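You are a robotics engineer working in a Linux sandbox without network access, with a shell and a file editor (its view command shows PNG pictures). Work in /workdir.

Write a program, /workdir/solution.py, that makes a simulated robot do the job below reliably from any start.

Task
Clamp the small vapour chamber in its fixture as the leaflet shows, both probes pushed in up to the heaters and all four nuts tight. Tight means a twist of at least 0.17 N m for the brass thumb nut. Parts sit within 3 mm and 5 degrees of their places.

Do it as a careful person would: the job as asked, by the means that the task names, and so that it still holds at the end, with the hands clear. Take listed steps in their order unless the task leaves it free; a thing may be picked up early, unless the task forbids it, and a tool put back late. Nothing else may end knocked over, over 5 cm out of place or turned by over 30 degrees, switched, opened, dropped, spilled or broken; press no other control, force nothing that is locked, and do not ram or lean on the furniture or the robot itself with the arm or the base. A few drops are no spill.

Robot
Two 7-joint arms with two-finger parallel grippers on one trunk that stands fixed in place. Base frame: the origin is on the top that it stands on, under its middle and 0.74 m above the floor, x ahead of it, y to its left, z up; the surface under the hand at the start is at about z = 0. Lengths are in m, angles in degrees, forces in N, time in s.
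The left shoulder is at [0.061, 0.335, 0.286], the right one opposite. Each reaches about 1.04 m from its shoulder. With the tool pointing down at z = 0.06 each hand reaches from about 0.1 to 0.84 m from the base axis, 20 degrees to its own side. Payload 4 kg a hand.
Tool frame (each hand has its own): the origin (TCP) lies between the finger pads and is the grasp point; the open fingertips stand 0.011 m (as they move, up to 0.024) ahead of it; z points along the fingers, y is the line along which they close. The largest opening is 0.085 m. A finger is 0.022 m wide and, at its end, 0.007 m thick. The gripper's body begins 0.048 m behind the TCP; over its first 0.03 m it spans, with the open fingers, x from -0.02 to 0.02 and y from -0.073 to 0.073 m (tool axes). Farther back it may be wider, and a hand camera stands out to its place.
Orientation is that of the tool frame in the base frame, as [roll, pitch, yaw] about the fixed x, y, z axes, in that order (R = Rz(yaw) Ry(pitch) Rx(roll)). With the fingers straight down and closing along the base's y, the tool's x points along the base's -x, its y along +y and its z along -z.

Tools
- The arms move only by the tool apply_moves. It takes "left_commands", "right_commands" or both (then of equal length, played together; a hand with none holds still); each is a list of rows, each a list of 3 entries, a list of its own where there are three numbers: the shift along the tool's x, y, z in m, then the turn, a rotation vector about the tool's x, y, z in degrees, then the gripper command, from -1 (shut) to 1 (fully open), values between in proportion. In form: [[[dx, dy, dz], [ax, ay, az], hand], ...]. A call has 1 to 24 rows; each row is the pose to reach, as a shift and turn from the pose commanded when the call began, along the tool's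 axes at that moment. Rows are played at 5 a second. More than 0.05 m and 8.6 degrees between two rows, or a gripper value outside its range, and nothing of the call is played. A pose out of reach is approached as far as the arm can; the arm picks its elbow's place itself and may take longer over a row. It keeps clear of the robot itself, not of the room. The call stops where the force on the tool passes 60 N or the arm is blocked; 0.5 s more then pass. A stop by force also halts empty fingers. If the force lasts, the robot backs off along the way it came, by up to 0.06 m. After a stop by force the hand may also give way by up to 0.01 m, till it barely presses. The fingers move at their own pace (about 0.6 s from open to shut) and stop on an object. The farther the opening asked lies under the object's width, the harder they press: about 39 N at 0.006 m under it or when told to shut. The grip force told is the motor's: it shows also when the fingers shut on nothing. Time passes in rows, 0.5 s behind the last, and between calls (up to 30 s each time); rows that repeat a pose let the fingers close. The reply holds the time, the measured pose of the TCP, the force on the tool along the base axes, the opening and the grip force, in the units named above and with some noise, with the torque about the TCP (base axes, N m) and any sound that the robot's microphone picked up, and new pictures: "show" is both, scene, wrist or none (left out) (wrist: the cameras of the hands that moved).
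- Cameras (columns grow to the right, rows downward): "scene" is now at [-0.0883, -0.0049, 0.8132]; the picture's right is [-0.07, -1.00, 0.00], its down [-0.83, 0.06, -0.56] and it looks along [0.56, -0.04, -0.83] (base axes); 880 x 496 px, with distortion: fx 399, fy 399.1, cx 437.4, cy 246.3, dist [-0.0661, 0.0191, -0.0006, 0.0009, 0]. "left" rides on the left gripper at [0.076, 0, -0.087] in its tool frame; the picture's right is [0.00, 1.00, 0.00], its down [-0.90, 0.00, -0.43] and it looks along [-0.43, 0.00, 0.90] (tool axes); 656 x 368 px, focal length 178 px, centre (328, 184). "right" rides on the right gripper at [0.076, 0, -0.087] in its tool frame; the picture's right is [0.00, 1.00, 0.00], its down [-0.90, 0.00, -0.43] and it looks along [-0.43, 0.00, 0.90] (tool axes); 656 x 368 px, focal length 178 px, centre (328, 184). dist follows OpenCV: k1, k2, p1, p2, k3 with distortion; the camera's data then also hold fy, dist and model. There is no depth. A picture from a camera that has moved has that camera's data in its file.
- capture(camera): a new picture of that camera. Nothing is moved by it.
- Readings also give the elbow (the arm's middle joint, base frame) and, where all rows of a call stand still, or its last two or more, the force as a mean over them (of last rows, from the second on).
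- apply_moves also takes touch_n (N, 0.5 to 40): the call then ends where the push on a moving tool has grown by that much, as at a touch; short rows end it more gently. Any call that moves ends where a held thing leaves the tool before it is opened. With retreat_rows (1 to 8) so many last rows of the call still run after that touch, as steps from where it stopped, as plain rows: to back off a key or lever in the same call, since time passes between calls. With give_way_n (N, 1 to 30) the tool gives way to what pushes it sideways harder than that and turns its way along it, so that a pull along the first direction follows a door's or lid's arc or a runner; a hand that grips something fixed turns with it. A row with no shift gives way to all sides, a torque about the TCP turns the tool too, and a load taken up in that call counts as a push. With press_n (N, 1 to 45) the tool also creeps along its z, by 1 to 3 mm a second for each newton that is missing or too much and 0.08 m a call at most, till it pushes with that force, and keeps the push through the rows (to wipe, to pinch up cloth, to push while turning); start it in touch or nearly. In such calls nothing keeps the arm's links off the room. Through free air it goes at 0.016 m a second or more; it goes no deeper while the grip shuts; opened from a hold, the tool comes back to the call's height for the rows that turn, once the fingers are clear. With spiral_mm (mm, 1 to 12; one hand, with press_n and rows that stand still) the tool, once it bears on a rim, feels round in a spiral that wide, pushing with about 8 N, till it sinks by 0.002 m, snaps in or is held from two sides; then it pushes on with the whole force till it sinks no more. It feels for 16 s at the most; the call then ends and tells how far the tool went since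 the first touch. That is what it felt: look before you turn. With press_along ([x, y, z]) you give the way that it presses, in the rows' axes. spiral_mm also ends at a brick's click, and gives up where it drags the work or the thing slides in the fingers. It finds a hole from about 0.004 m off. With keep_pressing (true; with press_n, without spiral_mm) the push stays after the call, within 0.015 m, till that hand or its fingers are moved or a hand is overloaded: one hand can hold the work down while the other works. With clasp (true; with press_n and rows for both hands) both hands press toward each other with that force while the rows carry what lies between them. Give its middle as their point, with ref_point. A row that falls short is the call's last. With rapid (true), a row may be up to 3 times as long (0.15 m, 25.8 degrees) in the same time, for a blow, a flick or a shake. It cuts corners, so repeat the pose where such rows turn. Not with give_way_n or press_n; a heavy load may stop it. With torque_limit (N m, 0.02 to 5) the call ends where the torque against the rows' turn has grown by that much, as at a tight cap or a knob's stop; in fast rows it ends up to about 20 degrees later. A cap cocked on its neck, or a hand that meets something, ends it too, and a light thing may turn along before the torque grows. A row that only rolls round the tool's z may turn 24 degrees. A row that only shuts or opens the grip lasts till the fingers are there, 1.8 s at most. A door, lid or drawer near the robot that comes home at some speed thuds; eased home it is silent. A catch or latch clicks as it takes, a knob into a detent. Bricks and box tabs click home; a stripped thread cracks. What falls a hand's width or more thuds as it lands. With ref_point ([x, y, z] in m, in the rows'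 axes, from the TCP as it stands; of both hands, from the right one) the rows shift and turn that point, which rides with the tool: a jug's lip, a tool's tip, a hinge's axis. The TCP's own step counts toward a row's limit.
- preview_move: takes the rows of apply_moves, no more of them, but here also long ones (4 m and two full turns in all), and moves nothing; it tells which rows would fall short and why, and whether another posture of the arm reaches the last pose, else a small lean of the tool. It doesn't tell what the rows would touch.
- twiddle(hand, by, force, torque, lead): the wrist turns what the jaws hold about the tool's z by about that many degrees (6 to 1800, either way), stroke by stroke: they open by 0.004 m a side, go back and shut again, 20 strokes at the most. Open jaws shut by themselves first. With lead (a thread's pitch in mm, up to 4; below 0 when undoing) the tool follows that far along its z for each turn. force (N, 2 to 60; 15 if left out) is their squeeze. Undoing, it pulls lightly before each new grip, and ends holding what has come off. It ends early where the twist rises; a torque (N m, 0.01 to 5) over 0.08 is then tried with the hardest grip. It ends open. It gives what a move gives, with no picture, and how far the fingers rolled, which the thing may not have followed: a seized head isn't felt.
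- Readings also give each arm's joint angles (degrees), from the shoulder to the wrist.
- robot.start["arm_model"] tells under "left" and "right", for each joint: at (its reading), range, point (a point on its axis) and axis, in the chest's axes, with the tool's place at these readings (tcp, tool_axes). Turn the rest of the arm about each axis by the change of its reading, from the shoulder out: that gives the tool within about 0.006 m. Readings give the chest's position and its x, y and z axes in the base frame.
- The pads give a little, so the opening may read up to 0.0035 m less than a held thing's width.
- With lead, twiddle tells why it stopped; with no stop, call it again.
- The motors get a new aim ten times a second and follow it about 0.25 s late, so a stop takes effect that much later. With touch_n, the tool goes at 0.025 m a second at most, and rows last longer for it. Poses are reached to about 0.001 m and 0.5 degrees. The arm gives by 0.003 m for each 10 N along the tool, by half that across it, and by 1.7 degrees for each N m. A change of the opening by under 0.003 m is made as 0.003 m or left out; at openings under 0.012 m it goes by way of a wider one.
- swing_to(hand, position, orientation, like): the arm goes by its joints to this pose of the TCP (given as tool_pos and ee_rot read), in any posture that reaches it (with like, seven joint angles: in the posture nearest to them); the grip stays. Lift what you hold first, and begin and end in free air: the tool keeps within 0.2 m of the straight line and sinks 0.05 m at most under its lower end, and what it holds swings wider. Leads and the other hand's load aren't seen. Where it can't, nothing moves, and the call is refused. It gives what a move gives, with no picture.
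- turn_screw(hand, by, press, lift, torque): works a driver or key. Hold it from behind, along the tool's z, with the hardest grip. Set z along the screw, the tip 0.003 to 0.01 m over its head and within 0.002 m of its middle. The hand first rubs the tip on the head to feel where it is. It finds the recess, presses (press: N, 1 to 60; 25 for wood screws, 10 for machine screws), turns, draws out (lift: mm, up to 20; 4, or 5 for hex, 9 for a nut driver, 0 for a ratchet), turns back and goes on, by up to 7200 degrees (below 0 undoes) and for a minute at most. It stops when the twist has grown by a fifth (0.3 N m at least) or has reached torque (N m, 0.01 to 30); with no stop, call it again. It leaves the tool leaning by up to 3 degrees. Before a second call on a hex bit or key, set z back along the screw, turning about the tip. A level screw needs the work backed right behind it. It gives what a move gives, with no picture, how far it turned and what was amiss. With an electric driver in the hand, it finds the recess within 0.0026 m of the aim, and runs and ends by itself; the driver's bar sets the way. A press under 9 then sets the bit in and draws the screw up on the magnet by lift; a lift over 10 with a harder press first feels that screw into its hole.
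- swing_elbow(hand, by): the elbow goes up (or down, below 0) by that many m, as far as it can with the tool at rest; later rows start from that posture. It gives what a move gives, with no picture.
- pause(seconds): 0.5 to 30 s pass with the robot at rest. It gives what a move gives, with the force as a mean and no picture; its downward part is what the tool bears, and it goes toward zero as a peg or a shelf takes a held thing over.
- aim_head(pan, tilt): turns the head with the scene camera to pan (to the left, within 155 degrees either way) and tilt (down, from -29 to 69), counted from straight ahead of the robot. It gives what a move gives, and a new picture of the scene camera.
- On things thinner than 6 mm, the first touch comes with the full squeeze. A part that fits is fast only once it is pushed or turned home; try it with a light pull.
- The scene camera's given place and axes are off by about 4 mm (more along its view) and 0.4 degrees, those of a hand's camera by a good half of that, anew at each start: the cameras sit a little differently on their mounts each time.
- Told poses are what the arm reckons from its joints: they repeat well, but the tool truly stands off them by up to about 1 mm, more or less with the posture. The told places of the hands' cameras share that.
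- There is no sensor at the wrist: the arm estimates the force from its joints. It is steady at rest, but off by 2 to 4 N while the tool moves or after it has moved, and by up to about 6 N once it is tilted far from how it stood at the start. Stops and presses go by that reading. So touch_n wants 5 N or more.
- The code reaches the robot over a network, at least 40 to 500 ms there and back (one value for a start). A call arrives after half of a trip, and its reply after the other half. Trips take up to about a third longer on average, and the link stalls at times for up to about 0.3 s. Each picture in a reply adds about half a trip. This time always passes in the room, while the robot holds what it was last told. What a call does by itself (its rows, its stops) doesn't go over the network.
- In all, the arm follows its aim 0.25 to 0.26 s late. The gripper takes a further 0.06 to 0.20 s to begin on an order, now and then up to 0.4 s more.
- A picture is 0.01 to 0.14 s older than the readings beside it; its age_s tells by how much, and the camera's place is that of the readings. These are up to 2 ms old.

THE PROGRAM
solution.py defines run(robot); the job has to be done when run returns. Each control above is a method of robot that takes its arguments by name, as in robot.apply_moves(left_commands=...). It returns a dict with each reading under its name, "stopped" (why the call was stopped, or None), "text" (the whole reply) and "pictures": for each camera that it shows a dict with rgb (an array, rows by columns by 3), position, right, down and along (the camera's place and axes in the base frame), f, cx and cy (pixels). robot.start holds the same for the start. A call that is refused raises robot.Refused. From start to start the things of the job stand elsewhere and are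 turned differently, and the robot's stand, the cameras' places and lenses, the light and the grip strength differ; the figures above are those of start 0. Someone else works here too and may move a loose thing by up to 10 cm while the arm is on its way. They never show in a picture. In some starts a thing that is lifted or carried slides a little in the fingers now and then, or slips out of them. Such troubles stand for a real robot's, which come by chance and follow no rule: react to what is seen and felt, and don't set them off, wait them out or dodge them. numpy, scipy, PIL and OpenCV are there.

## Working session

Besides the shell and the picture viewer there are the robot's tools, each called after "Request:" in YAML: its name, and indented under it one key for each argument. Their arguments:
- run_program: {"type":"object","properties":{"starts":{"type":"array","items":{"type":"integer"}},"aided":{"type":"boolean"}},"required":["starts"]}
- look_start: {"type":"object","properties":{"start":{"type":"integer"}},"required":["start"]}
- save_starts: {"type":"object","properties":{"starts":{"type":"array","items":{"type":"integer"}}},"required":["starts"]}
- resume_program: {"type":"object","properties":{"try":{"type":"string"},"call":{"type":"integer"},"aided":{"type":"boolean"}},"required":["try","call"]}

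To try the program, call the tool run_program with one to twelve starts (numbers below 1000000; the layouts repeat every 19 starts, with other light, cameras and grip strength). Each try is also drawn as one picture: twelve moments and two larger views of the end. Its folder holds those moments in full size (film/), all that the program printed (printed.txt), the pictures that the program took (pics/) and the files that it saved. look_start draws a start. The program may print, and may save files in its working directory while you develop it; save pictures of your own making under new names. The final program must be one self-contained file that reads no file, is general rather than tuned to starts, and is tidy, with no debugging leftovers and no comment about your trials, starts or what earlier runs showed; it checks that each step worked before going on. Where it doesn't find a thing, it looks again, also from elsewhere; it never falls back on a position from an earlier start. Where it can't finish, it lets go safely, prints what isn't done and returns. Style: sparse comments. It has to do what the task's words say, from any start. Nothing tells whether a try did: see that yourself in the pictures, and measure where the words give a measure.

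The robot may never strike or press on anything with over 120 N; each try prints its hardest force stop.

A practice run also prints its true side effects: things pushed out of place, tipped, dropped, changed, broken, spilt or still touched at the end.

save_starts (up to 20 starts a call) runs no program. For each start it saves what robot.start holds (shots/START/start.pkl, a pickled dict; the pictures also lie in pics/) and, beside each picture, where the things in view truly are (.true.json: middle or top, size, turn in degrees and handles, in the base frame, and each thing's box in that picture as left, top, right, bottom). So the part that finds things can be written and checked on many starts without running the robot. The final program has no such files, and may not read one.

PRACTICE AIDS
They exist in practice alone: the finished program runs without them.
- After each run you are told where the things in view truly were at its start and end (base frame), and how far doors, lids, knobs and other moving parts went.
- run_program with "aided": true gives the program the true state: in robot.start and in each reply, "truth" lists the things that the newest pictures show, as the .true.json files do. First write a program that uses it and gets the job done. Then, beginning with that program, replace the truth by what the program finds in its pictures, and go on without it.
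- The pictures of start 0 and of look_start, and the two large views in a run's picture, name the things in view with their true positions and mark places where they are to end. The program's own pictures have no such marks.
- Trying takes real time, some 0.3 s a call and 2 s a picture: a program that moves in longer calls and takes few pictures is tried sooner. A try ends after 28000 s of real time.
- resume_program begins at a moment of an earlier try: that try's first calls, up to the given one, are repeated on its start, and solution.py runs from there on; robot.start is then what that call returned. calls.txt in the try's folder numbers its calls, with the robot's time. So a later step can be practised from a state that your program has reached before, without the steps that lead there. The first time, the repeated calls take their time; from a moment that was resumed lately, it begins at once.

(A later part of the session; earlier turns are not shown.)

View /workdir/tmp/sc0.png

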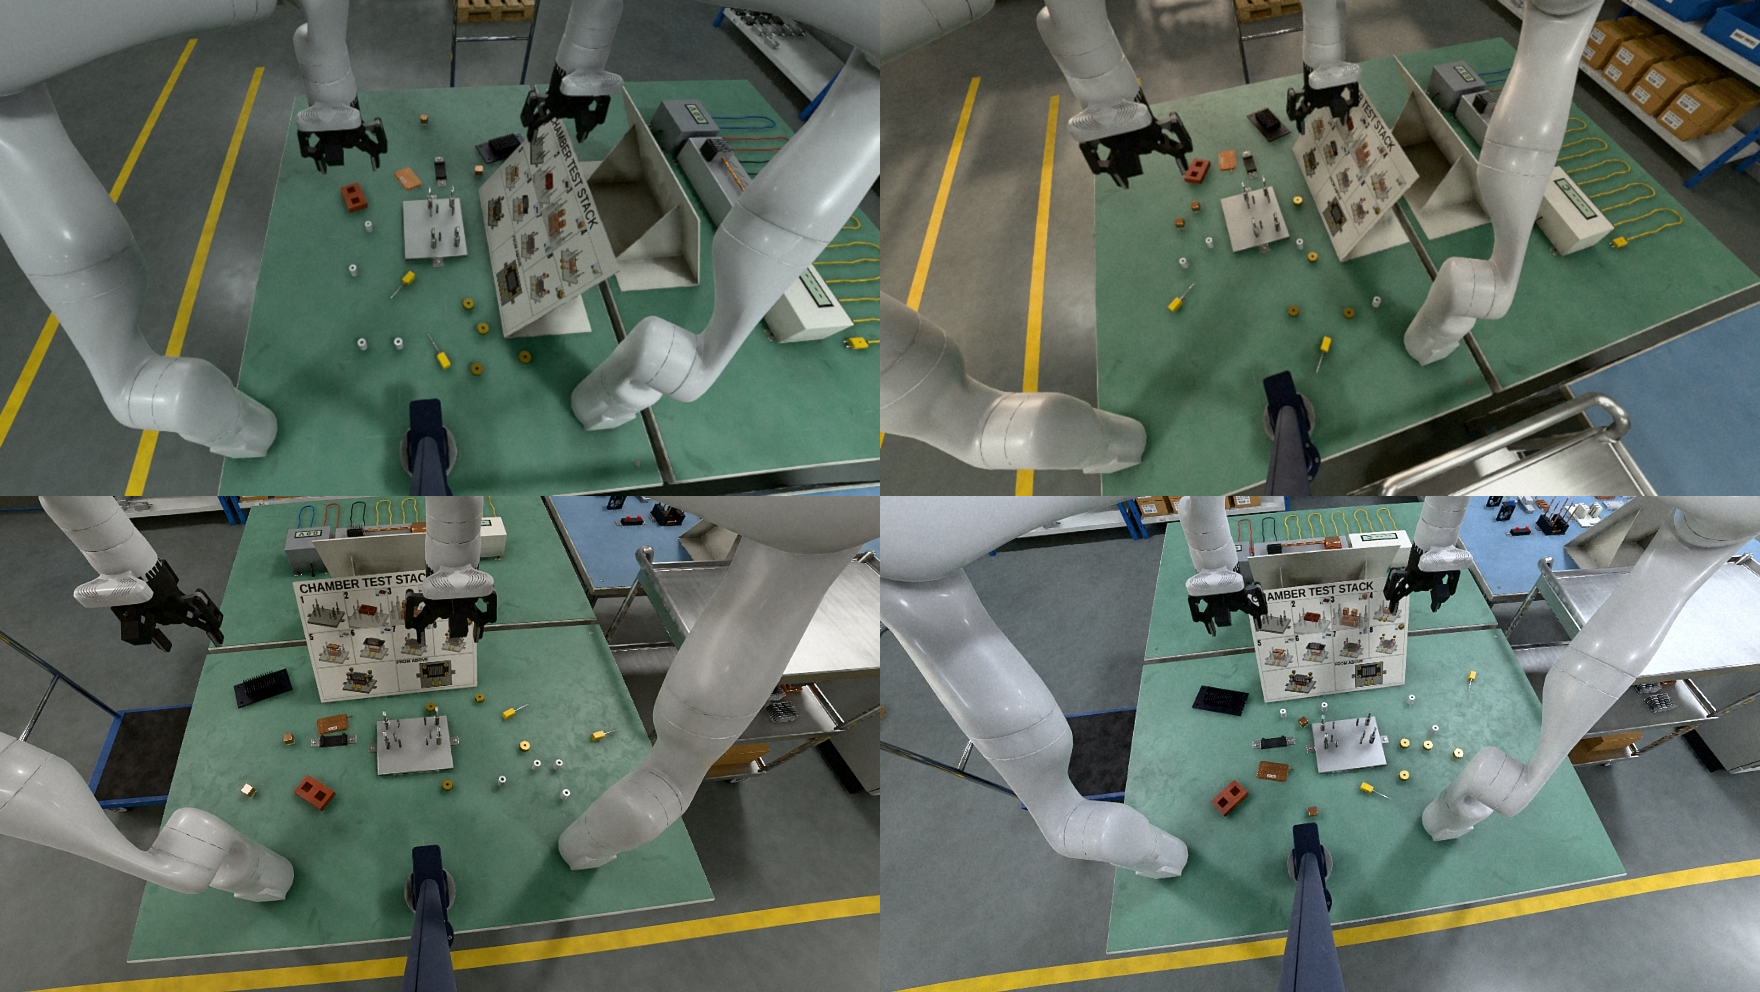

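View /workdir/tmp/sc1.png

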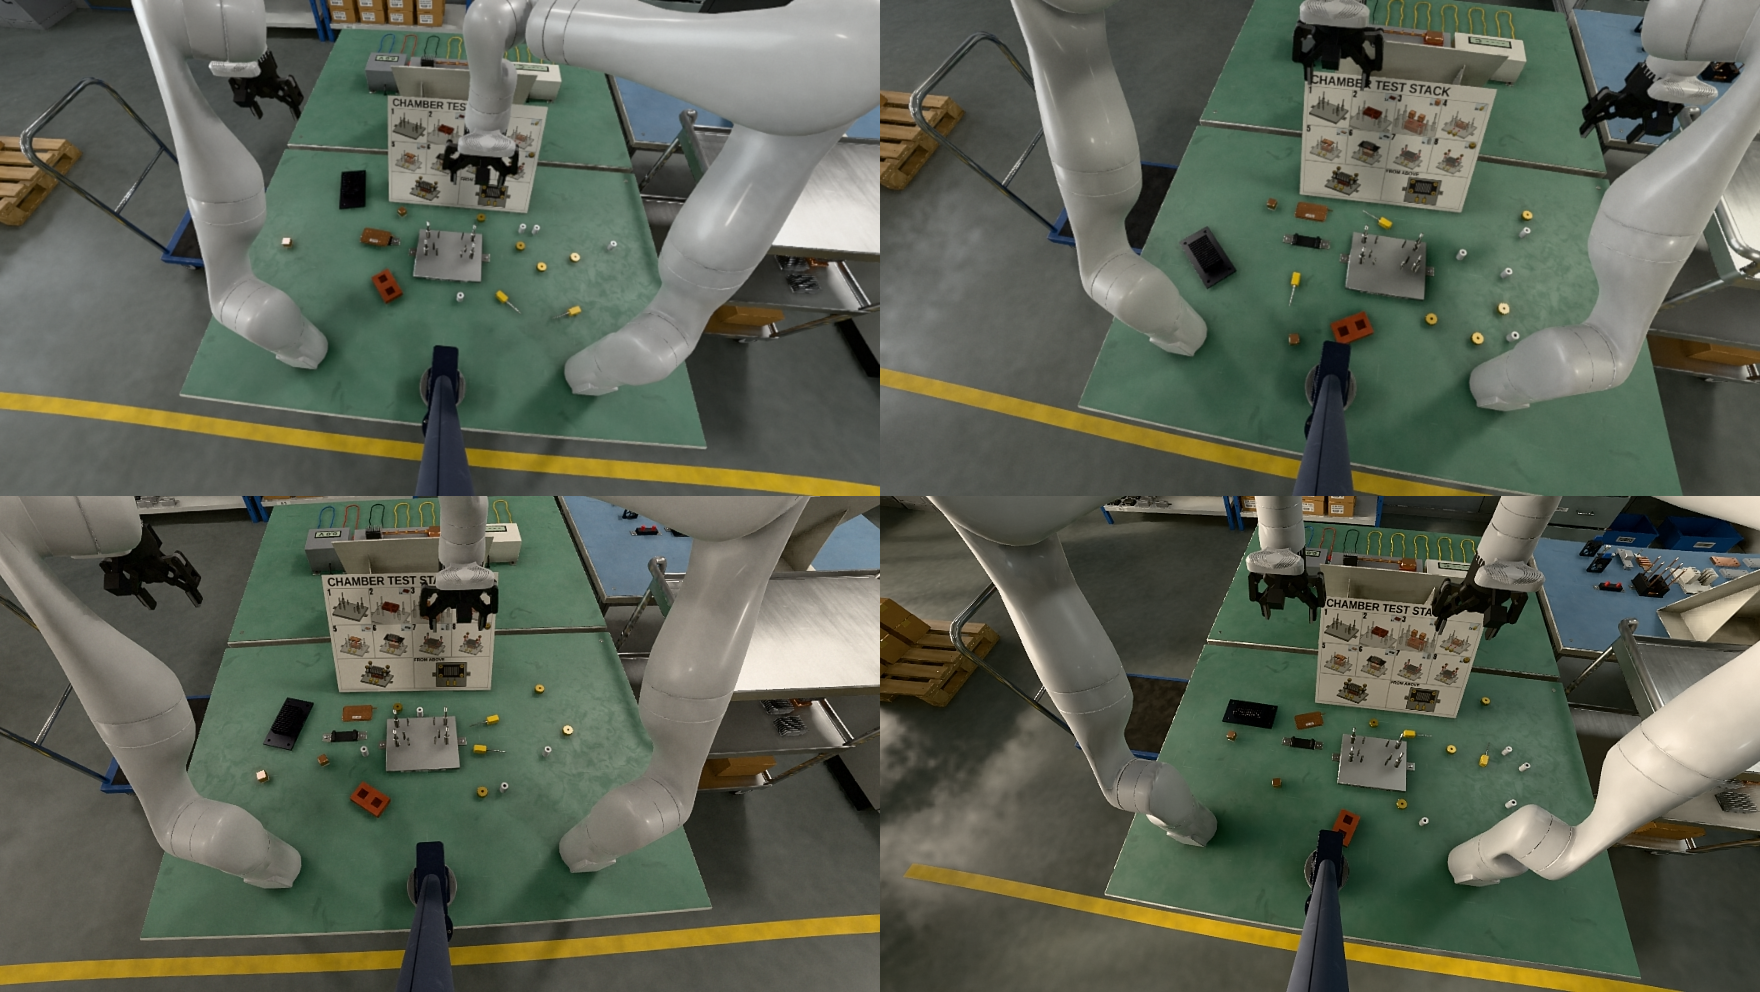

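View /workdir/tmp/sc2.png

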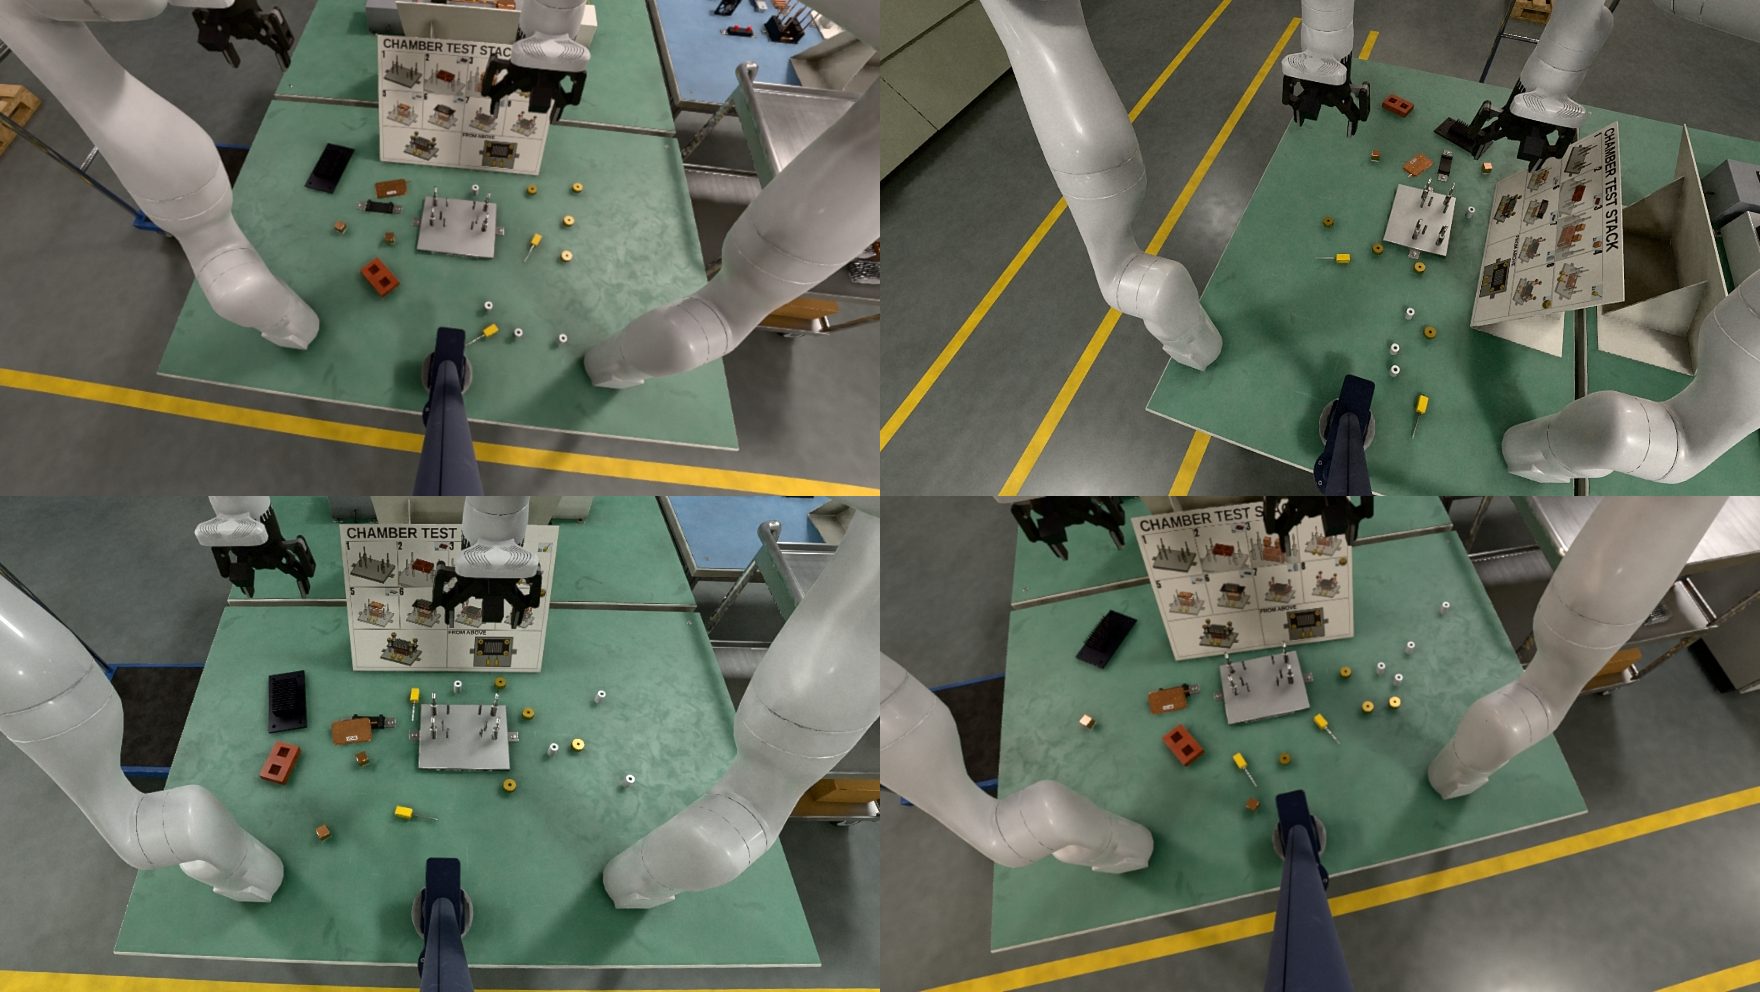

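View /workdir/tmp/sc3.png

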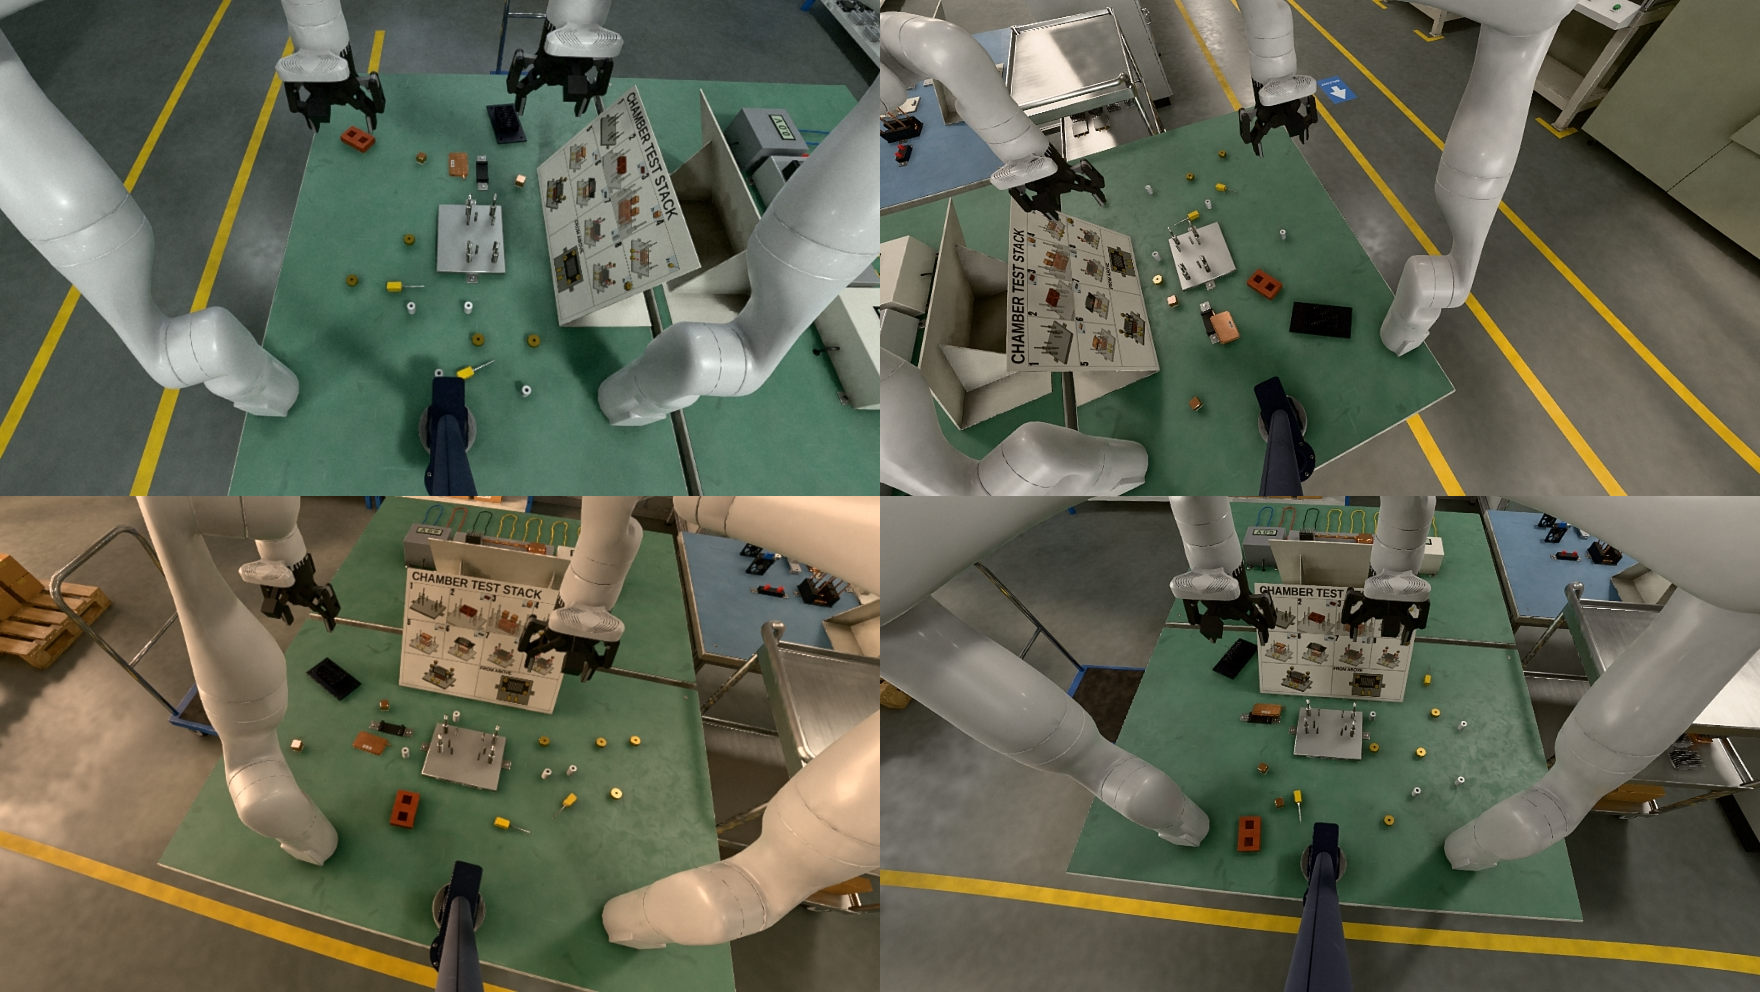

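View /workdir/tmp/sc4.png

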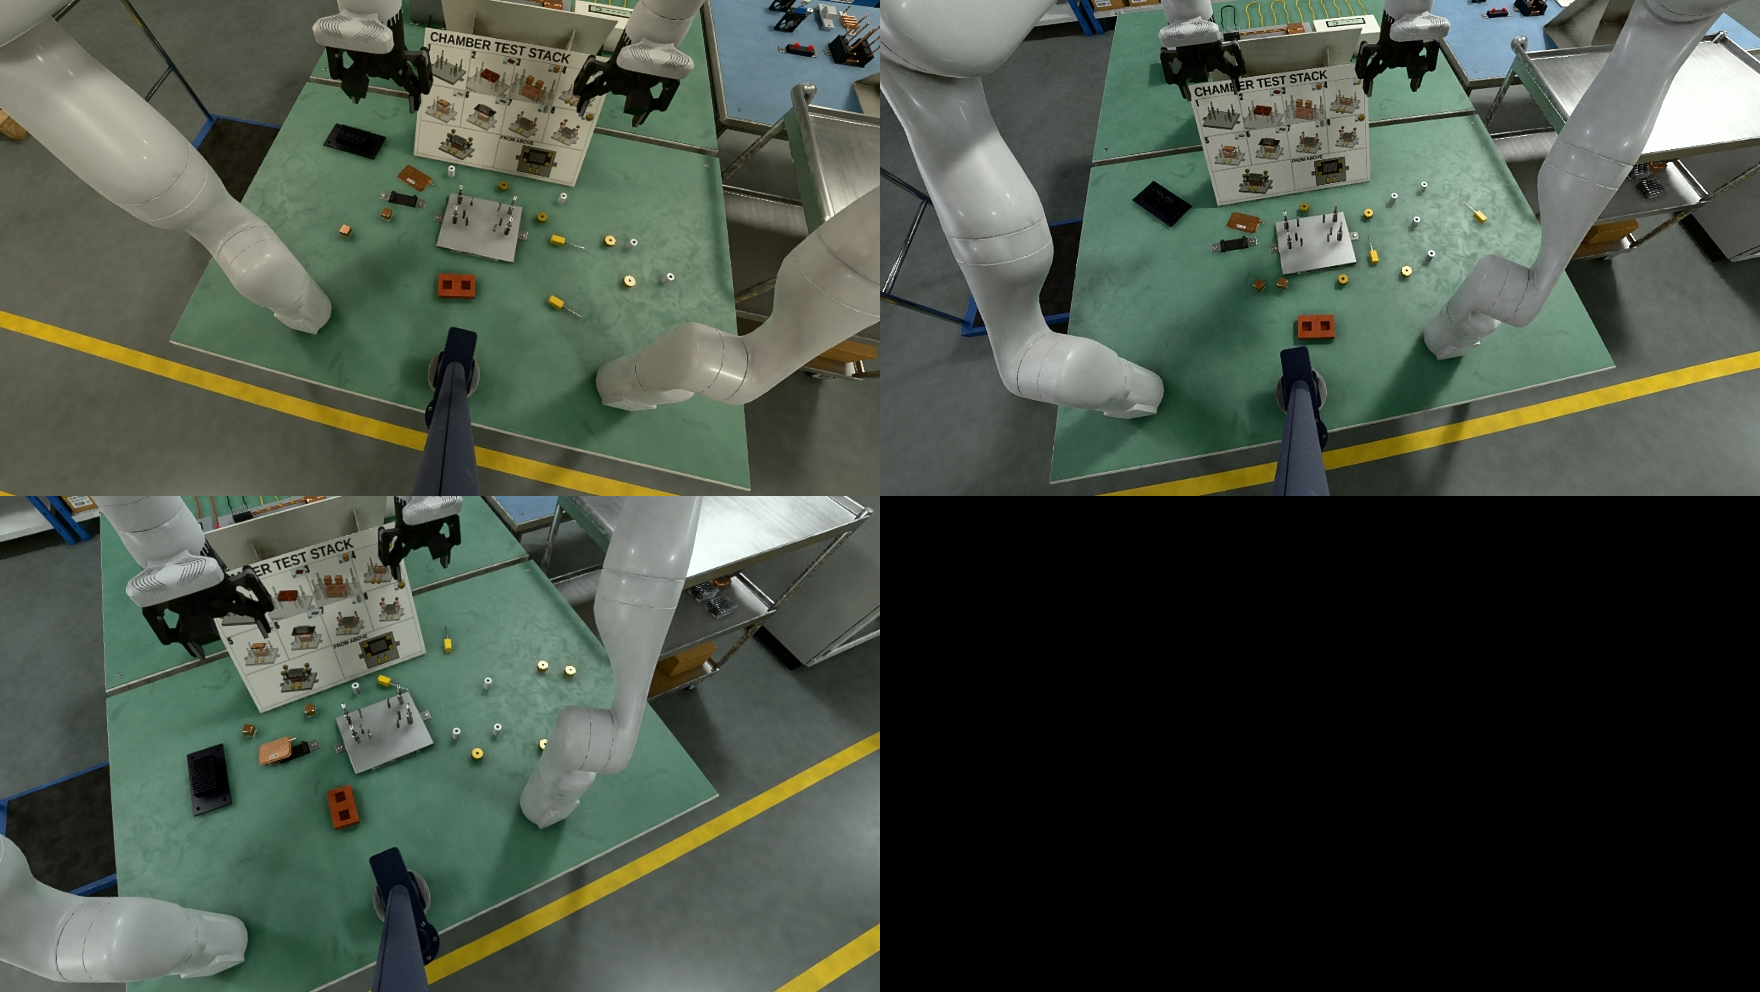

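```bash
cd /workdir; cat > tmp/lay.py <<'E'
import json,pickle,numpy as np
for i in range(19):
    d=pickle.load(open(f'shots/{i}/start.pkl','rb'))
    T={}
    for c in 'scene','left','right':
        for t in json.load(open(f'shots/{i}/pics/000_{c}.true.json'))['things']:
            T[(t['name'],tuple(t['centre']))]=t
    print('==',i,len(T),d['left_tool_pos'],d['left_ee_rot'],d['right_tool_pos'],d['right_ee_rot'],d['head pan, tilt'],d['chest position'])
    s=''
    for k in sorted(T):
        t=T[k]
        s+=f" {t['name'].split()[-1][:5]}({t['centre'][0]:.2f},{t['centre'][1]:.2f},{t['yaw']:.0f})"+('' if t['tilt']==0 else f"T{t['tilt']}")
    print(s)
E
python3 tmp/lay.py
```

```text
== 0 16 [0.4457, 0.1106, 0.2961] [-179.9, -0.1, 180.0] [0.4698, -0.2734, 0.3196] [180.0, 0.0, 180.0] [-4.0, 55.9] [0.0001, 0.0, 0.2858]
 nut(0.15,-0.11,130) nut(0.16,-0.21,17) nut(0.23,-0.13,-53) nut(0.29,-0.11,-14) heate(0.69,-0.18,174) heate(0.93,-0.05,72) sink(0.79,-0.27,-72) cradl(0.62,0.16,-161) chamb(0.68,0.01,-152) sleev(0.21,0.05,-14) sleev(0.21,0.12,-36) sleev(0.40,0.15,-21) sleev(0.52,0.12,-80) leafl(0.42,-0.27,180) probe(0.19,-0.03,-65) probe(0.35,0.04,49)
== 1 16 [0.3639, 0.0964, 0.3801] [180.0, 0.0, -180.0] [0.4908, -0.2317, 0.2873] [-180.0, 0.0, -179.9] [-18.3, 58.5] [-0.0001, 0.0001, 0.2857]
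 nut(0.17,-0.19,-107) nut(0.22,-0.07,109) nut(0.34,-0.16,-80) nut(0.52,-0.17,-121) heate(0.55,0.14,167) heate(0.59,0.10,172) sink(0.87,-0.18,-165) cradl(0.73,0.07,151) chamb(0.74,-0.02,170) sleev(0.18,-0.26,103) sleev(0.39,-0.14,25) sleev(0.42,0.15,-55) sleev(0.47,0.08,-25) leafl(0.52,-0.32,-180) probe(0.10,-0.10,53) probe(0.34,0.17,-141)
== 2 16 [0.3965, 0.3716, 0.3513] [-180.0, 0.0, -180.0] [0.3688, -0.0729, 0.3399] [180.0, 0.0, 180.0] [-5.3, 61.4] [-0.0, -0.0, 0.2859]
 nut(0.23,-0.06,-28) nut(0.31,-0.26,155) nut(0.45,-0.04,-136) nut(0.47,-0.17,-126) heate(0.26,0.40,146) heate(0.39,0.32,98) sink(0.57,0.41,-71) cradl(0.24,0.25,53) chamb(0.43,0.21,-83) sleev(0.18,-0.33,114) sleev(0.23,-0.19,-122) sleev(0.25,-0.33,-73) sleev(0.26,-0.28,167) leafl(0.60,0.04,-89) probe(0.33,-0.48,-168) probe(0.42,-0.26,-156)
== 3 16 [0.4492, 0.0965, 0.3086] [179.9, -0.1, 180.0] [0.4582, -0.2924, 0.308] [180.0, 0.0, -180.0] [-7.8, 63.1] [0.0, -0.0, 0.2858]
 nut(0.19,-0.27,117) nut(0.23,-0.43,-40) nut(0.26,-0.35,-74) nut(0.28,-0.29,169) heate(0.12,-0.02,2) heate(0.38,-0.03,-151) sink(0.49,0.20,-109) cradl(0.19,0.18,-50) chamb(0.24,0.06,-106) sleev(0.30,-0.38,22) sleev(0.41,-0.34,152) sleev(0.41,0.03,-52) sleev(0.42,-0.09,-89) leafl(0.56,-0.13,-89) probe(0.15,-0.18,145) probe(0.45,-0.54,60)
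== 4 16 [0.5106, 0.4321, 0.3168] [-180.0, 0.1, -180.0] [0.3745, -0.0362, 0.2891] [180.0, 0.0, -179.9] [5.1, 59.7] [-0.0, -0.0001, 0.2858]
 nut(0.33,-0.24,58) nut(0.37,-0.34,159) nut(0.39,-0.19,-57) nut(0.48,-0.07,35) heate(0.34,0.47,96) heate(0.48,0.16,47) sink(0.56,0.33,11) cradl(0.24,0.17,37) chamb(0.38,0.21,-97) sleev(0.22,-0.03,-63) sleev(0.42,-0.45,-101) sleev(0.45,-0.23,2) sleev(0.45,-0.19,89) leafl(0.61,-0.00,-91) probe(0.20,-0.30,23) probe(0.22,-0.15,140)
== 5 16 [0.4547, 0.0694, 0.3772] [-179.9, 0.0, -179.9] [0.5159, -0.4656, 0.2846] [179.8, 0.2, 179.9] [9.5, 62.3] [-0.0, 0.0, 0.2858]
 nut(0.15,-0.30,88) nut(0.18,-0.20,0) nut(0.23,-0.36,-4) nut(0.49,-0.43,-121) heate(0.09,0.09,107) heate(0.42,0.22,-102) sink(0.25,0.34,-135) cradl(0.13,-0.03,-60) chamb(0.42,0.11,-91) sleev(0.17,-0.38,-10) sleev(0.32,-0.37,-52) sleev(0.35,-0.26,-99) sleev(0.44,-0.42,117) leafl(0.57,-0.05,-88) probe(0.20,0.12,89) probe(0.42,-0.05,-26)
== 6 16 [0.4897, 0.4723, 0.3577] [179.9, 0.0, -179.9] [0.4534, -0.0748, 0.2961] [180.0, 0.0, -179.9] [-3.4, 61.0] [0.0001, -0.0, 0.2856]
 nut(0.21,-0.13,-5) nut(0.36,-0.37,100) nut(0.46,0.07,-77) nut(0.50,-0.32,-21) heate(0.27,0.40,112) heate(0.31,0.26,-153) sink(0.43,0.36,-16) cradl(0.20,0.14,-125) chamb(0.45,0.17,-90) sleev(0.21,-0.18,161) sleev(0.30,-0.30,-100) sleev(0.33,0.15,135) sleev(0.44,0.01,40) leafl(0.61,0.02,-92) probe(0.32,-0.16,170) probe(0.40,-0.15,15)
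== 7 16 [0.4379, 0.1392, 0.3531] [-180.0, 0.0, -180.0] [0.4128, -0.2027, 0.3803] [180.0, 0.0, -180.0] [8.0, 61.6] [-0.0, 0.0001, 0.2858]
 nut(0.19,-0.17,158) nut(0.36,-0.30,-92) nut(0.42,-0.08,-11) nut(0.54,-0.42,123) heate(0.20,0.16,-77) heate(0.32,0.31,-11) sink(0.41,0.28,-92) cradl(0.11,-0.03,-18) chamb(0.41,0.10,-70) sleev(0.15,-0.22,107) sleev(0.22,-0.45,81) sleev(0.33,-0.50,-20) sleev(0.38,-0.46,-78) leafl(0.57,-0.11,-90) probe(0.37,-0.40,-109) probe(0.40,-0.21,-178)
== 8 16 [0.4272, 0.3847, 0.3729] [180.0, 0.1, -180.0] [0.3684, -0.0765, 0.3641] [180.0, 0.2, -180.0] [6.9, 64.1] [0.0002, -0.0, 0.2858]
 nut(0.30,-0.25,89) nut(0.39,-0.26,-112) nut(0.47,-0.17,37) nut(0.49,-0.28,-52) heate(0.29,0.17,96) heate(0.31,0.29,-113) sink(0.48,0.36,170) cradl(0.19,0.17,-132) chamb(0.44,0.19,-72) sleev(0.10,-0.23,9) sleev(0.10,-0.14,98) sleev(0.15,-0.07,-96) sleev(0.45,-0.02,93) leafl(0.62,0.03,-89) probe(0.09,-0.06,37) probe(0.31,-0.17,66)
== 9 16 [0.4248, 0.1758, 0.3185] [-180.0, 0.0, 180.0] [0.4395, -0.1348, 0.3189] [180.0, 0.0, 180.0] [17.7, 58.7] [0.0001, -0.0, 0.286]
 nut(0.23,-0.12,-96) nut(0.37,-0.07,101) nut(0.39,0.03,-78) nut(0.43,0.17,-68) heate(0.68,0.11,100) heate(0.72,-0.19,-160) sink(0.83,-0.11,65) cradl(0.90,0.09,70) chamb(0.68,-0.01,150) sleev(0.13,-0.06,114) sleev(0.17,-0.05,-153) sleev(0.26,-0.07,-178) sleev(0.56,-0.16,-123) leafl(0.47,-0.30,177) probe(0.06,-0.12,85) probe(0.34,0.13,18)
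== 10 16 [0.4649, 0.2816, 0.286] [180.0, 0.0, -180.0] [0.3726, -0.0534, 0.3153] [180.0, 0.0, 179.9] [0.8, 61.8] [-0.0001, -0.0, 0.2858]
 nut(0.24,-0.13,-69) nut(0.33,-0.27,-117) nut(0.40,-0.17,157) nut(0.48,-0.12,35) heate(0.14,0.22,-59) heate(0.29,0.16,28) sink(0.43,0.34,11) cradl(0.28,0.33,166) chamb(0.35,0.18,-81)T20 sleev(0.25,-0.36,69) sleev(0.32,-0.22,-177) sleev(0.45,-0.33,-114) sleev(0.47,-0.03,-130) leafl(0.61,-0.00,-90) probe(0.18,0.05,168) probe(0.42,0.07,88)
== 11 16 [0.4902, 0.2346, 0.3216] [180.0, 0.0, -180.0] [0.3571, -0.1174, 0.3713] [-180.0, -0.1, -180.0] [-12.7, 68.8] [0.0, 0.0001, 0.2856]
 nut(0.17,-0.00,-63) nut(0.24,-0.26,117) nut(0.24,-0.20,180) nut(0.34,-0.18,-92) heate(0.09,0.08,49) heate(0.35,0.40,48) sink(0.56,0.36,-36) cradl(0.25,0.20,-150) chamb(0.36,0.22,-91)T23 sleev(0.29,-0.29,-128) sleev(0.33,-0.26,64) sleev(0.37,-0.34,150) sleev(0.46,-0.46,66) leafl(0.54,-0.02,-94) probe(0.16,0.08,112) probe(0.21,-0.11,115)
== 12 16 [0.4219, 0.1825, 0.3318] [180.0, 0.0, -180.0] [0.4346, -0.1512, 0.3633] [180.0, 0.2, -180.0] [1.7, 59.2] [-0.0001, 0.0001, 0.2857]
 nut(0.17,-0.17,-86) nut(0.17,-0.06,-13) nut(0.29,0.21,-1) nut(0.40,0.09,-121) heate(0.57,-0.17,67) heate(0.65,0.08,-121) sink(0.79,-0.15,-170) cradl(0.71,0.25,-123) chamb(0.63,-0.02,-178) sleev(0.07,-0.14,-146) sleev(0.10,0.02,50) sleev(0.23,0.08,40) sleev(0.24,-0.04,158) leafl(0.41,-0.32,-179) probe(0.11,-0.06,-155) probe(0.28,0.09,-178)
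== 13 16 [0.4968, 0.2202, 0.2998] [180.0, 0.0, -180.0] [0.4147, -0.199, 0.3637] [179.9, 0.0, -180.0] [-25.2, 57.0] [-0.0, 0.0, 0.286]
 nut(0.46,0.17,109) nut(0.80,0.00,68) nut(0.82,0.29,10) nut(0.86,-0.12,-34) heate(0.12,0.16,18) heate(0.38,0.15,89) sink(0.17,-0.17,-122) cradl(0.33,-0.08,-150) chamb(0.27,0.05,5)T17 sleev(0.45,-0.19,-116) sleev(0.53,0.16,-95) sleev(0.66,-0.02,-80) sleev(0.80,0.14,61) leafl(0.43,0.32,0) probe(0.63,0.06,10) probe(0.69,-0.09,134)
== 14 16 [0.415, 0.4155, 0.2909] [180.0, 0.1, 180.0] [0.3688, -0.074, 0.3321] [180.0, 0.0, -180.0] [14.1, 59.3] [-0.0002, -0.0001, 0.2857]
 nut(0.33,-0.30,95) nut(0.43,-0.12,124) nut(0.46,-0.26,149) nut(0.49,-0.35,-58) heate(0.27,0.47,93) heate(0.44,0.30,18) sink(0.50,0.47,-118) cradl(0.18,0.16,-177) chamb(0.33,0.29,-97) sleev(0.32,0.20,34) sleev(0.34,-0.14,-127) sleev(0.37,-0.20,-10) sleev(0.45,0.11,-154) leafl(0.62,0.07,-89) probe(0.20,-0.08,174) probe(0.27,-0.18,57)
== 15 16 [0.3277, 0.1846, 0.3717] [179.8, -0.1, 179.7] [0.3689, -0.0721, 0.3534] [-180.0, 0.0, -179.9] [5.0, 62.3] [0.0, -0.0001, 0.2858]
 nut(0.12,-0.15,36) nut(0.30,-0.24,-134) nut(0.31,-0.11,2) nut(0.43,-0.29,60) heate(0.14,0.12,111) heate(0.23,0.17,67) sink(0.59,0.32,157) cradl(0.06,0.18,7) chamb(0.41,0.19,-89)T18 sleev(0.19,-0.22,-114) sleev(0.23,-0.33,-69) sleev(0.40,-0.36,84) sleev(0.41,-0.11,-52) leafl(0.56,0.01,-90) probe(0.13,0.07,103) probe(0.58,-0.28,-101)
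== 16 16 [0.3226, 0.194, 0.3804] [-180.0, 0.1, -179.9] [0.4305, -0.1617, 0.3319] [-180.0, 0.1, -179.9] [13.7, 64.6] [-0.0001, 0.0001, 0.2858]
 nut(0.29,-0.34,151) nut(0.38,-0.29,148) nut(0.40,-0.13,151) nut(0.47,-0.03,-94) heate(0.26,0.32,-100) heate(0.33,0.23,79) sink(0.53,0.39,84) cradl(0.19,0.03,102) chamb(0.45,0.19,-112) sleev(0.31,-0.43,-168) sleev(0.38,-0.34,-87) sleev(0.47,-0.17,-18) sleev(0.48,0.11,-55) leafl(0.61,0.01,-90) probe(0.19,-0.21,160) probe(0.35,-0.20,175)
== 17 16 [0.5373, 0.0789, 0.3322] [-180.0, -0.1, 180.0] [0.4742, -0.2653, 0.3403] [-180.0, 0.0, -180.0] [-11.2, 61.7] [-0.0, 0.0001, 0.2859]
 nut(0.23,-0.29,-19) nut(0.23,-0.14,-139) nut(0.40,-0.24,-48) nut(0.45,-0.08,-160) heate(0.25,0.00,-25) heate(0.25,0.06,42) sink(0.54,0.29,-135) cradl(0.13,-0.05,81) chamb(0.44,0.07,-116) sleev(0.26,-0.36,180) sleev(0.35,-0.35,-8) sleev(0.44,-0.32,-27) sleev(0.46,-0.41,-167) leafl(0.60,-0.07,-89) probe(0.30,-0.23,-91) probe(0.36,-0.52,-66)
== 18 16 [0.3664, 0.0842, 0.3707] [-180.0, 0.0, 180.0] [0.4836, -0.2482, 0.2887] [-180.0, 0.1, 180.0] [-23.4, 62.7] [0.0001, 0.0001, 0.2859]
 nut(0.17,-0.40,6) nut(0.21,-0.25,-42) nut(0.32,-0.56,119) nut(0.36,-0.50,-156) heate(0.46,0.05,79) heate(0.47,0.19,62) sink(0.39,0.30,177) cradl(0.21,0.05,-6) chamb(0.39,0.14,-103)T16 sleev(0.25,-0.32,-50) sleev(0.27,-0.23,38) sleev(0.36,-0.36,92) sleev(0.48,-0.07,-140) leafl(0.61,-0.05,-89) probe(0.46,-0.15,131) probe(0.54,-0.33,-109)
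```

```bash
cd /workdir; cat > lib0.py <<'E'
import numpy as np, cv2, pickle
from scipy.spatial.transform import Rotation as Rot
def rz(a): return Rot.from_euler('z',a,degrees=True).as_matrix()
def rx(a): return Rot.from_euler('x',a,degrees=True).as_matrix()
def ry(a): return Rot.from_euler('y',a,degrees=True).as_matrix()
DOWN=np.diag([-1.,1,-1])
class Bot:
    def __init__(s,robot):
        s.r=robot; s.last=robot.start; s.grip={'left':1.,'right':1.}; s.n=0
    def pose(s,h):
        return np.array(s.last[h+'_tool_pos']),Rot.from_euler('xyz',s.last[h+'_ee_rot'],degrees=True).as_matrix()
    def move(s,h,p,R=None,grip=None,step=0.045,hold=1,**kw):
        p0,R0=s.pose(h)
        if R is None: R=R0
        if grip is not None: s.grip[h]=grip
        d=R0.T@(np.array(p)-p0); rv=np.degrees(Rot.from_matrix(R0.T@R).as_rotvec())
        n=int(max(1,np.ceil(np.linalg.norm(d)/step),np.ceil(np.linalg.norm(rv)/8)))
        if n+hold>24:
            s.move(h,(p0+p)/2,R0@Rot.from_rotvec(np.radians(rv/2)).as_matrix(),grip,step,0,**kw)
            return s.move(h,p,R,grip,step,hold,**kw)
        rows=[[list(map(float,d*i/n)),list(map(float,rv*i/n)),s.grip[h]] for i in list(range(1,n+1))+[n]*hold]
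        s.last=s.r.apply_moves(**{h+'_commands':rows},**kw)
        if s.last['stopped']: print('STOP',s.last['stopped'])
        return s.last
    def shot(s,h,name):
        r=s.r.capture(camera=h)
        pic=r['pictures'][h]
        pickle.dump((pic,s.pose(h) if h!='scene' else None),open(name+'.pkl','wb'))
        return pic
E
cat > ex1.py <<'E'
def run(robot):
    b=Bot(robot)
    print(robot.start['truth'])
    print([m for m in dir(robot) if not m.startswith('_')])
    h='right'
    b.move('left',[0.35,0.5,0.35])
    print(b.last['text'])
    # leaflet: face centre about (0.61,0.02,0.133)
    n=np.array([-0.81,0.03,0.58]); up=np.array([0.58,-0.02,0.81]); c=np.array([0.61,0.02,0.133]); side=np.array([-0.035,-1,0])
    R=ry(-45)@DOWN
    cam=np.array([0.076,0,-0.087])
    k=0
    for u,s_,d in [(0.03,0,0.24),(0.09,-0.155,0.135),(0.09,-0.05,0.135),(0.09,0.05,0.135),(0.09,0.155,0.135),(0.0,0.155,0.135),(0.0,0.05,0.135),(0.0,-0.05,0.135),(0.0,-0.155,0.135),(-0.06,-0.1,0.15),(-0.06,0.1,0.15)]:
        pc=c+up*u+side*s_+n*d
        p=pc-R@cam
        b.move(h,p,R)
        print(p,b.pose(h)[0])
        b.shot(h,f'leaf{k}');k+=1
    b.move(h,[0.35,0,0.25],DOWN)
    for x,y,z in [(0.40,0.0,0.15),(0.40,0.0,0.10),(0.36,0.0,0.10)]:
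        b.move(h,[x,y,z],DOWN); b.shot(h,f'fix{k}');k+=1
    for a in 90,-90:
        b.move(h,[0.36,0.0,0.12],rz(a)@DOWN); b.shot(h,f'fix{k}');k+=1
        b.move(h,[0.36,0.0,0.12],DOWN)
    b.move(h,[0.40,0.0,0.12],ry(-25)@DOWN); b.shot(h,f'fix{k}');k+=1
    b.move(h,[0.33,0.0,0.09],ry(-45)@DOWN); b.shot(h,f'fix{k}');k+=1
    print(b.last['text'])
E
cat lib0.py ex1.py > solution.py
```

```text
(no output)
```

Request:
run_program:
  starts: [6]
  aided: true

```text
start 6: the program ran to its end; ended at 44 s after 40 calls; force stops 0; side effects: none; picture: runs/002_start6/film.png
truly, at the start (base frame, m): heater cradle middle [0.202, 0.136, 0.009], turned -125.0 degrees; copper heater middle [0.272, 0.401, 0.012], turned 112.0 degrees; thermocouple probe middle [0.317, -0.159, 0.008], turned 170.0 degrees; copper heater middle [0.308, 0.255, 0.012], turned -153.0 degrees; thermocouple probe middle [0.4, -0.152, 0.008], turned 15.0 degrees; small vapour chamber middle [0.451, 0.174, 0.002], turned -90.0 degrees; flanged heat sink middle [0.428, 0.361, 0.016], turned -16.0 degrees; spacer sleeve middle [0.303, -0.299, 0.013], turned -100.0 degrees; spacer sleeve middle [0.328, 0.154, 0.013], turned 135.0 degrees; spacer sleeve middle [0.213, -0.179, 0.013], turned 161.0 degrees; spacer sleeve middle [0.436, 0.013, 0.013], turned 40.0 degrees; brass thumb nut middle [0.361, -0.366, 0.009], turned 100.0 degrees; brass thumb nut middle [0.456, 0.071, 0.009], turned -77.0 degrees; brass thumb nut middle [0.496, -0.318, 0.009], turned -21.0 degrees; brass thumb nut middle [0.206, -0.127, 0.009], turned -5.0 degrees; test stack leaflet middle [0.61, 0.022, 0.133], turned -92.0 degrees
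truly, at the end (base frame, m): heater cradle middle [0.202, 0.136, 0.009], turned -125.0 degrees; copper heater middle [0.272, 0.401, 0.012], turned 112.0 degrees; thermocouple probe middle [0.317, -0.159, 0.008], turned 170.0 degrees; copper heater middle [0.308, 0.255, 0.012], turned -153.0 degrees; thermocouple probe middle [0.4, -0.152, 0.008], turned 15.0 degrees; small vapour chamber middle [0.451, 0.174, 0.002], turned -90.0 degrees; flanged heat sink middle [0.428, 0.361, 0.016], turned -16.0 degrees; spacer sleeve middle [0.303, -0.299, 0.013], turned -100.0 degrees; spacer sleeve middle [0.328, 0.154, 0.013], turned 135.0 degrees; spacer sleeve middle [0.213, -0.179, 0.013], turned 161.0 degrees; spacer sleeve middle [0.436, 0.013, 0.013], turned 40.0 degrees; brass thumb nut middle [0.456, 0.071, 0.009], turned -77.0 degrees; brass thumb nut middle [0.496, -0.318, 0.009], turned -21.0 degrees; brass thumb nut middle [0.206, -0.127, 0.009], turned -5.0 degrees; test stack leaflet middle [0.625, 0.024, 0.133], turned -93.0 degrees
ize': [0.025, 0.025, 0.017], 'yaw': -5.0, 'tilt': 0, 'foot_top_z': [0.0, 0.017]}, {'name': 'test stack leaflet', 'centre': [0.61, 0.022, 0.133], 'size': [0.42, 0.193, 0.265], 'yaw': -92.0, 'tilt': 0, 'foot_top_z': [0.0, 0.265]}]
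['Refused', 'start']
time: 1.6
left_tool_pos: [0.3497, 0.4996, 0.3497]
left_ee_rot: [179.9, 0.0, -179.9]
left_force: [-0.3, -1.3, 1.5]
left_moment: [0.5, -0.15, 0.08]
left_gripper_width: 0.0852
left_finger_force: 0.1
left_joint angles: [22.6, 3.4, 57.3, 96.6, -2.9, 81.5, -145.0]
left_elbow: [0.0911, 0.3261, 0.7061]
right_tool_pos: [0.4534, -0.0747, 0.296]
right_ee_rot: [180.0, 0.0, -179.9]
right_force: [-0.3, 0.1, -0.2]
right_moment: [-0.05, -0.07, 0.03]
right_gripper_width: 0.0852
right_finger_force: 0.1
right_joint angles: [20.5, 24.0, -19.0, 79.4, 7.8, 77.8, 140.5]
right_elbow: [0.221, -0.2759, 0.671]
left joints allow a turn about the tool's z of: [320.0, -30.0]
chest position: [0.0001, -0.0, 0.2856]
chest axes: [[1.0, 0.0001, 0.0], [-0.0001, 1.0, 0.0], [0.0, 0.0, 1.0]]
head pan, tilt: [-3.4, 61.0]
[0.54825841 0.0266     0.28872183] [0.5478 0.0263 0.2889]
[0.67353341 0.17725    0.27642183] [0.6729 0.1773 0.2762]
[0.66985841 0.07225    0.27642183] [0.6706 0.0735 0.2759]
[ 0.66635841 -0.02775     0.27642183] [ 0.6663 -0.0292  0.2757]
[ 0.66268341 -0.13275     0.27642183] [ 0.6625 -0.1331  0.2771]
[ 0.61048341 -0.13095     0.20352183] [ 0.6107 -0.1301  0.2031]
[ 0.61415841 -0.02595     0.20352183] [ 0.6141 -0.0258  0.2029]
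[0.61765841 0.07405    0.20352183] [0.6169 0.0737 0.2032]
[0.62133341 0.17905    0.20352183] [0.6218 0.1792 0.204 ]
[0.57245841 0.1257     0.16362183] [0.5724 0.1249 0.1644]
[ 0.56545841 -0.0743      0.16362183] [ 0.5659 -0.074   0.1628]
time: 44.1
left_tool_pos: [0.3501, 0.4998, 0.3499]
left_ee_rot: [179.9, 0.0, -179.9]
left_force: [-0.6, -1.4, 1.8]
left_moment: [0.56, -0.12, 0.09]
left_gripper_width: 0.0852
left_finger_force: 0.0
left_joint angles: [22.4, 3.6, 57.2, 96.4, -2.9, 81.6, -144.9]
left_elbow: [0.0922, 0.3261, 0.705]
right_tool_pos: [0.3291, -0.0001, 0.0902]
right_ee_rot: [-179.7, 44.9, 179.8]
right_force: [0.3, -2.2, 0.5]
right_moment: [0.09, 0.18, 0.13]
right_gripper_width: 0.0852
right_finger_force: 0.0
right_joint angles: [77.8, 38.8, -4.5, 127.6, 85.1, 47.4, 19.4]
right_elbow: [0.1211, -0.074, 0.6141]
right joints allow a turn about the tool's z of: [190.0, -150.0]
chest position: [0.0001, -0.0, 0.2856]
chest axes: [[1.0, 0.0, 0.0], [0.0, 1.0, 0.0], [0.0, 0.0, 1.0]]
head pan, tilt: [-3.4, 61.0]
```

```bash
cd /workdir; ls runs/002_start6 runs/002_start6/pics runs/002_start6/film; head -20 runs/002_start6/calls.txt; python3 -c "
import cv2,numpy as np,pickle
def L(n): 
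    im=pickle.load(open('runs/002_start6/'+n+'.pkl','rb'))[0]['rgb'][...,::-1]
    return np.ascontiguousarray(im[::-1,::-1])
cv2.imwrite('tmp/a.png',cv2.resize(L('leaf0'),None,fx=2.5,fy=2.5,interpolation=cv2.INTER_CUBIC))
ims=[L(f'leaf{k}') for k in range(1,11)]
cv2.imwrite('tmp/b.png',np.vstack([np.hstack(ims[2*k:2*k+2]) for k in range(5)]))
"
```

```text
runs/002_start6:
calls.txt
film
film.png
fix11.pkl
fix12.pkl
fix13.pkl
fix14.pkl
fix15.pkl
fix16.pkl
fix17.pkl
leaf0.pkl
leaf1.pkl
leaf10.pkl
leaf2.pkl
leaf3.pkl
leaf4.pkl
leaf5.pkl
leaf6.pkl
leaf7.pkl
leaf8.pkl
leaf9.pkl
pics
printed.txt
solution.py

runs/002_start6/film:
00_0s.png
01_5s.png
02_5s.png
03_11s.png
04_17s.png
05_24s.png
06_24s.png
07_31s.png
08_38s.png
09_44s.png
10_44s.png
11_44s.png

runs/002_start6/pics:
000_left.json
000_left.png
000_right.json
000_right.png
000_scene.json
000_scene.png
003_right.json
003_right.png
006_right.json
006_right.png
008_right.json
008_right.png
010_right.json
010_right.png
013_right.json
013_right.png
015_right.json
015_right.png
017_right.json
017_right.png
019_right.json
019_right.png
022_right.json
022_right.png
024_right.json
024_right.png
026_right.json
026_right.png
030_right.json
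030_right.png
032_right.json
032_right.png
034_right.json
034_right.png
037_right.json
037_right.png
041_right.json
041_right.png
044_right.json
044_right.png
047_right.json
047_right.png
1 1.6 s apply_moves
2 3.5 s apply_moves
3 3.6 s capture
4 5.4 s apply_moves
5 5.4 s capture
6 7.5 s apply_moves
7 7.6 s capture
8 9.7 s apply_moves
9 9.8 s capture
10 11.3 s apply_moves
11 11.3 s capture
12 13.0 s apply_moves
13 13.0 s capture
14 14.4 s apply_moves
15 14.4 s capture
16 15.8 s apply_moves
17 15.9 s capture
18 17.2 s apply_moves
19 17.3 s capture
20 18.6 s apply_moves
```

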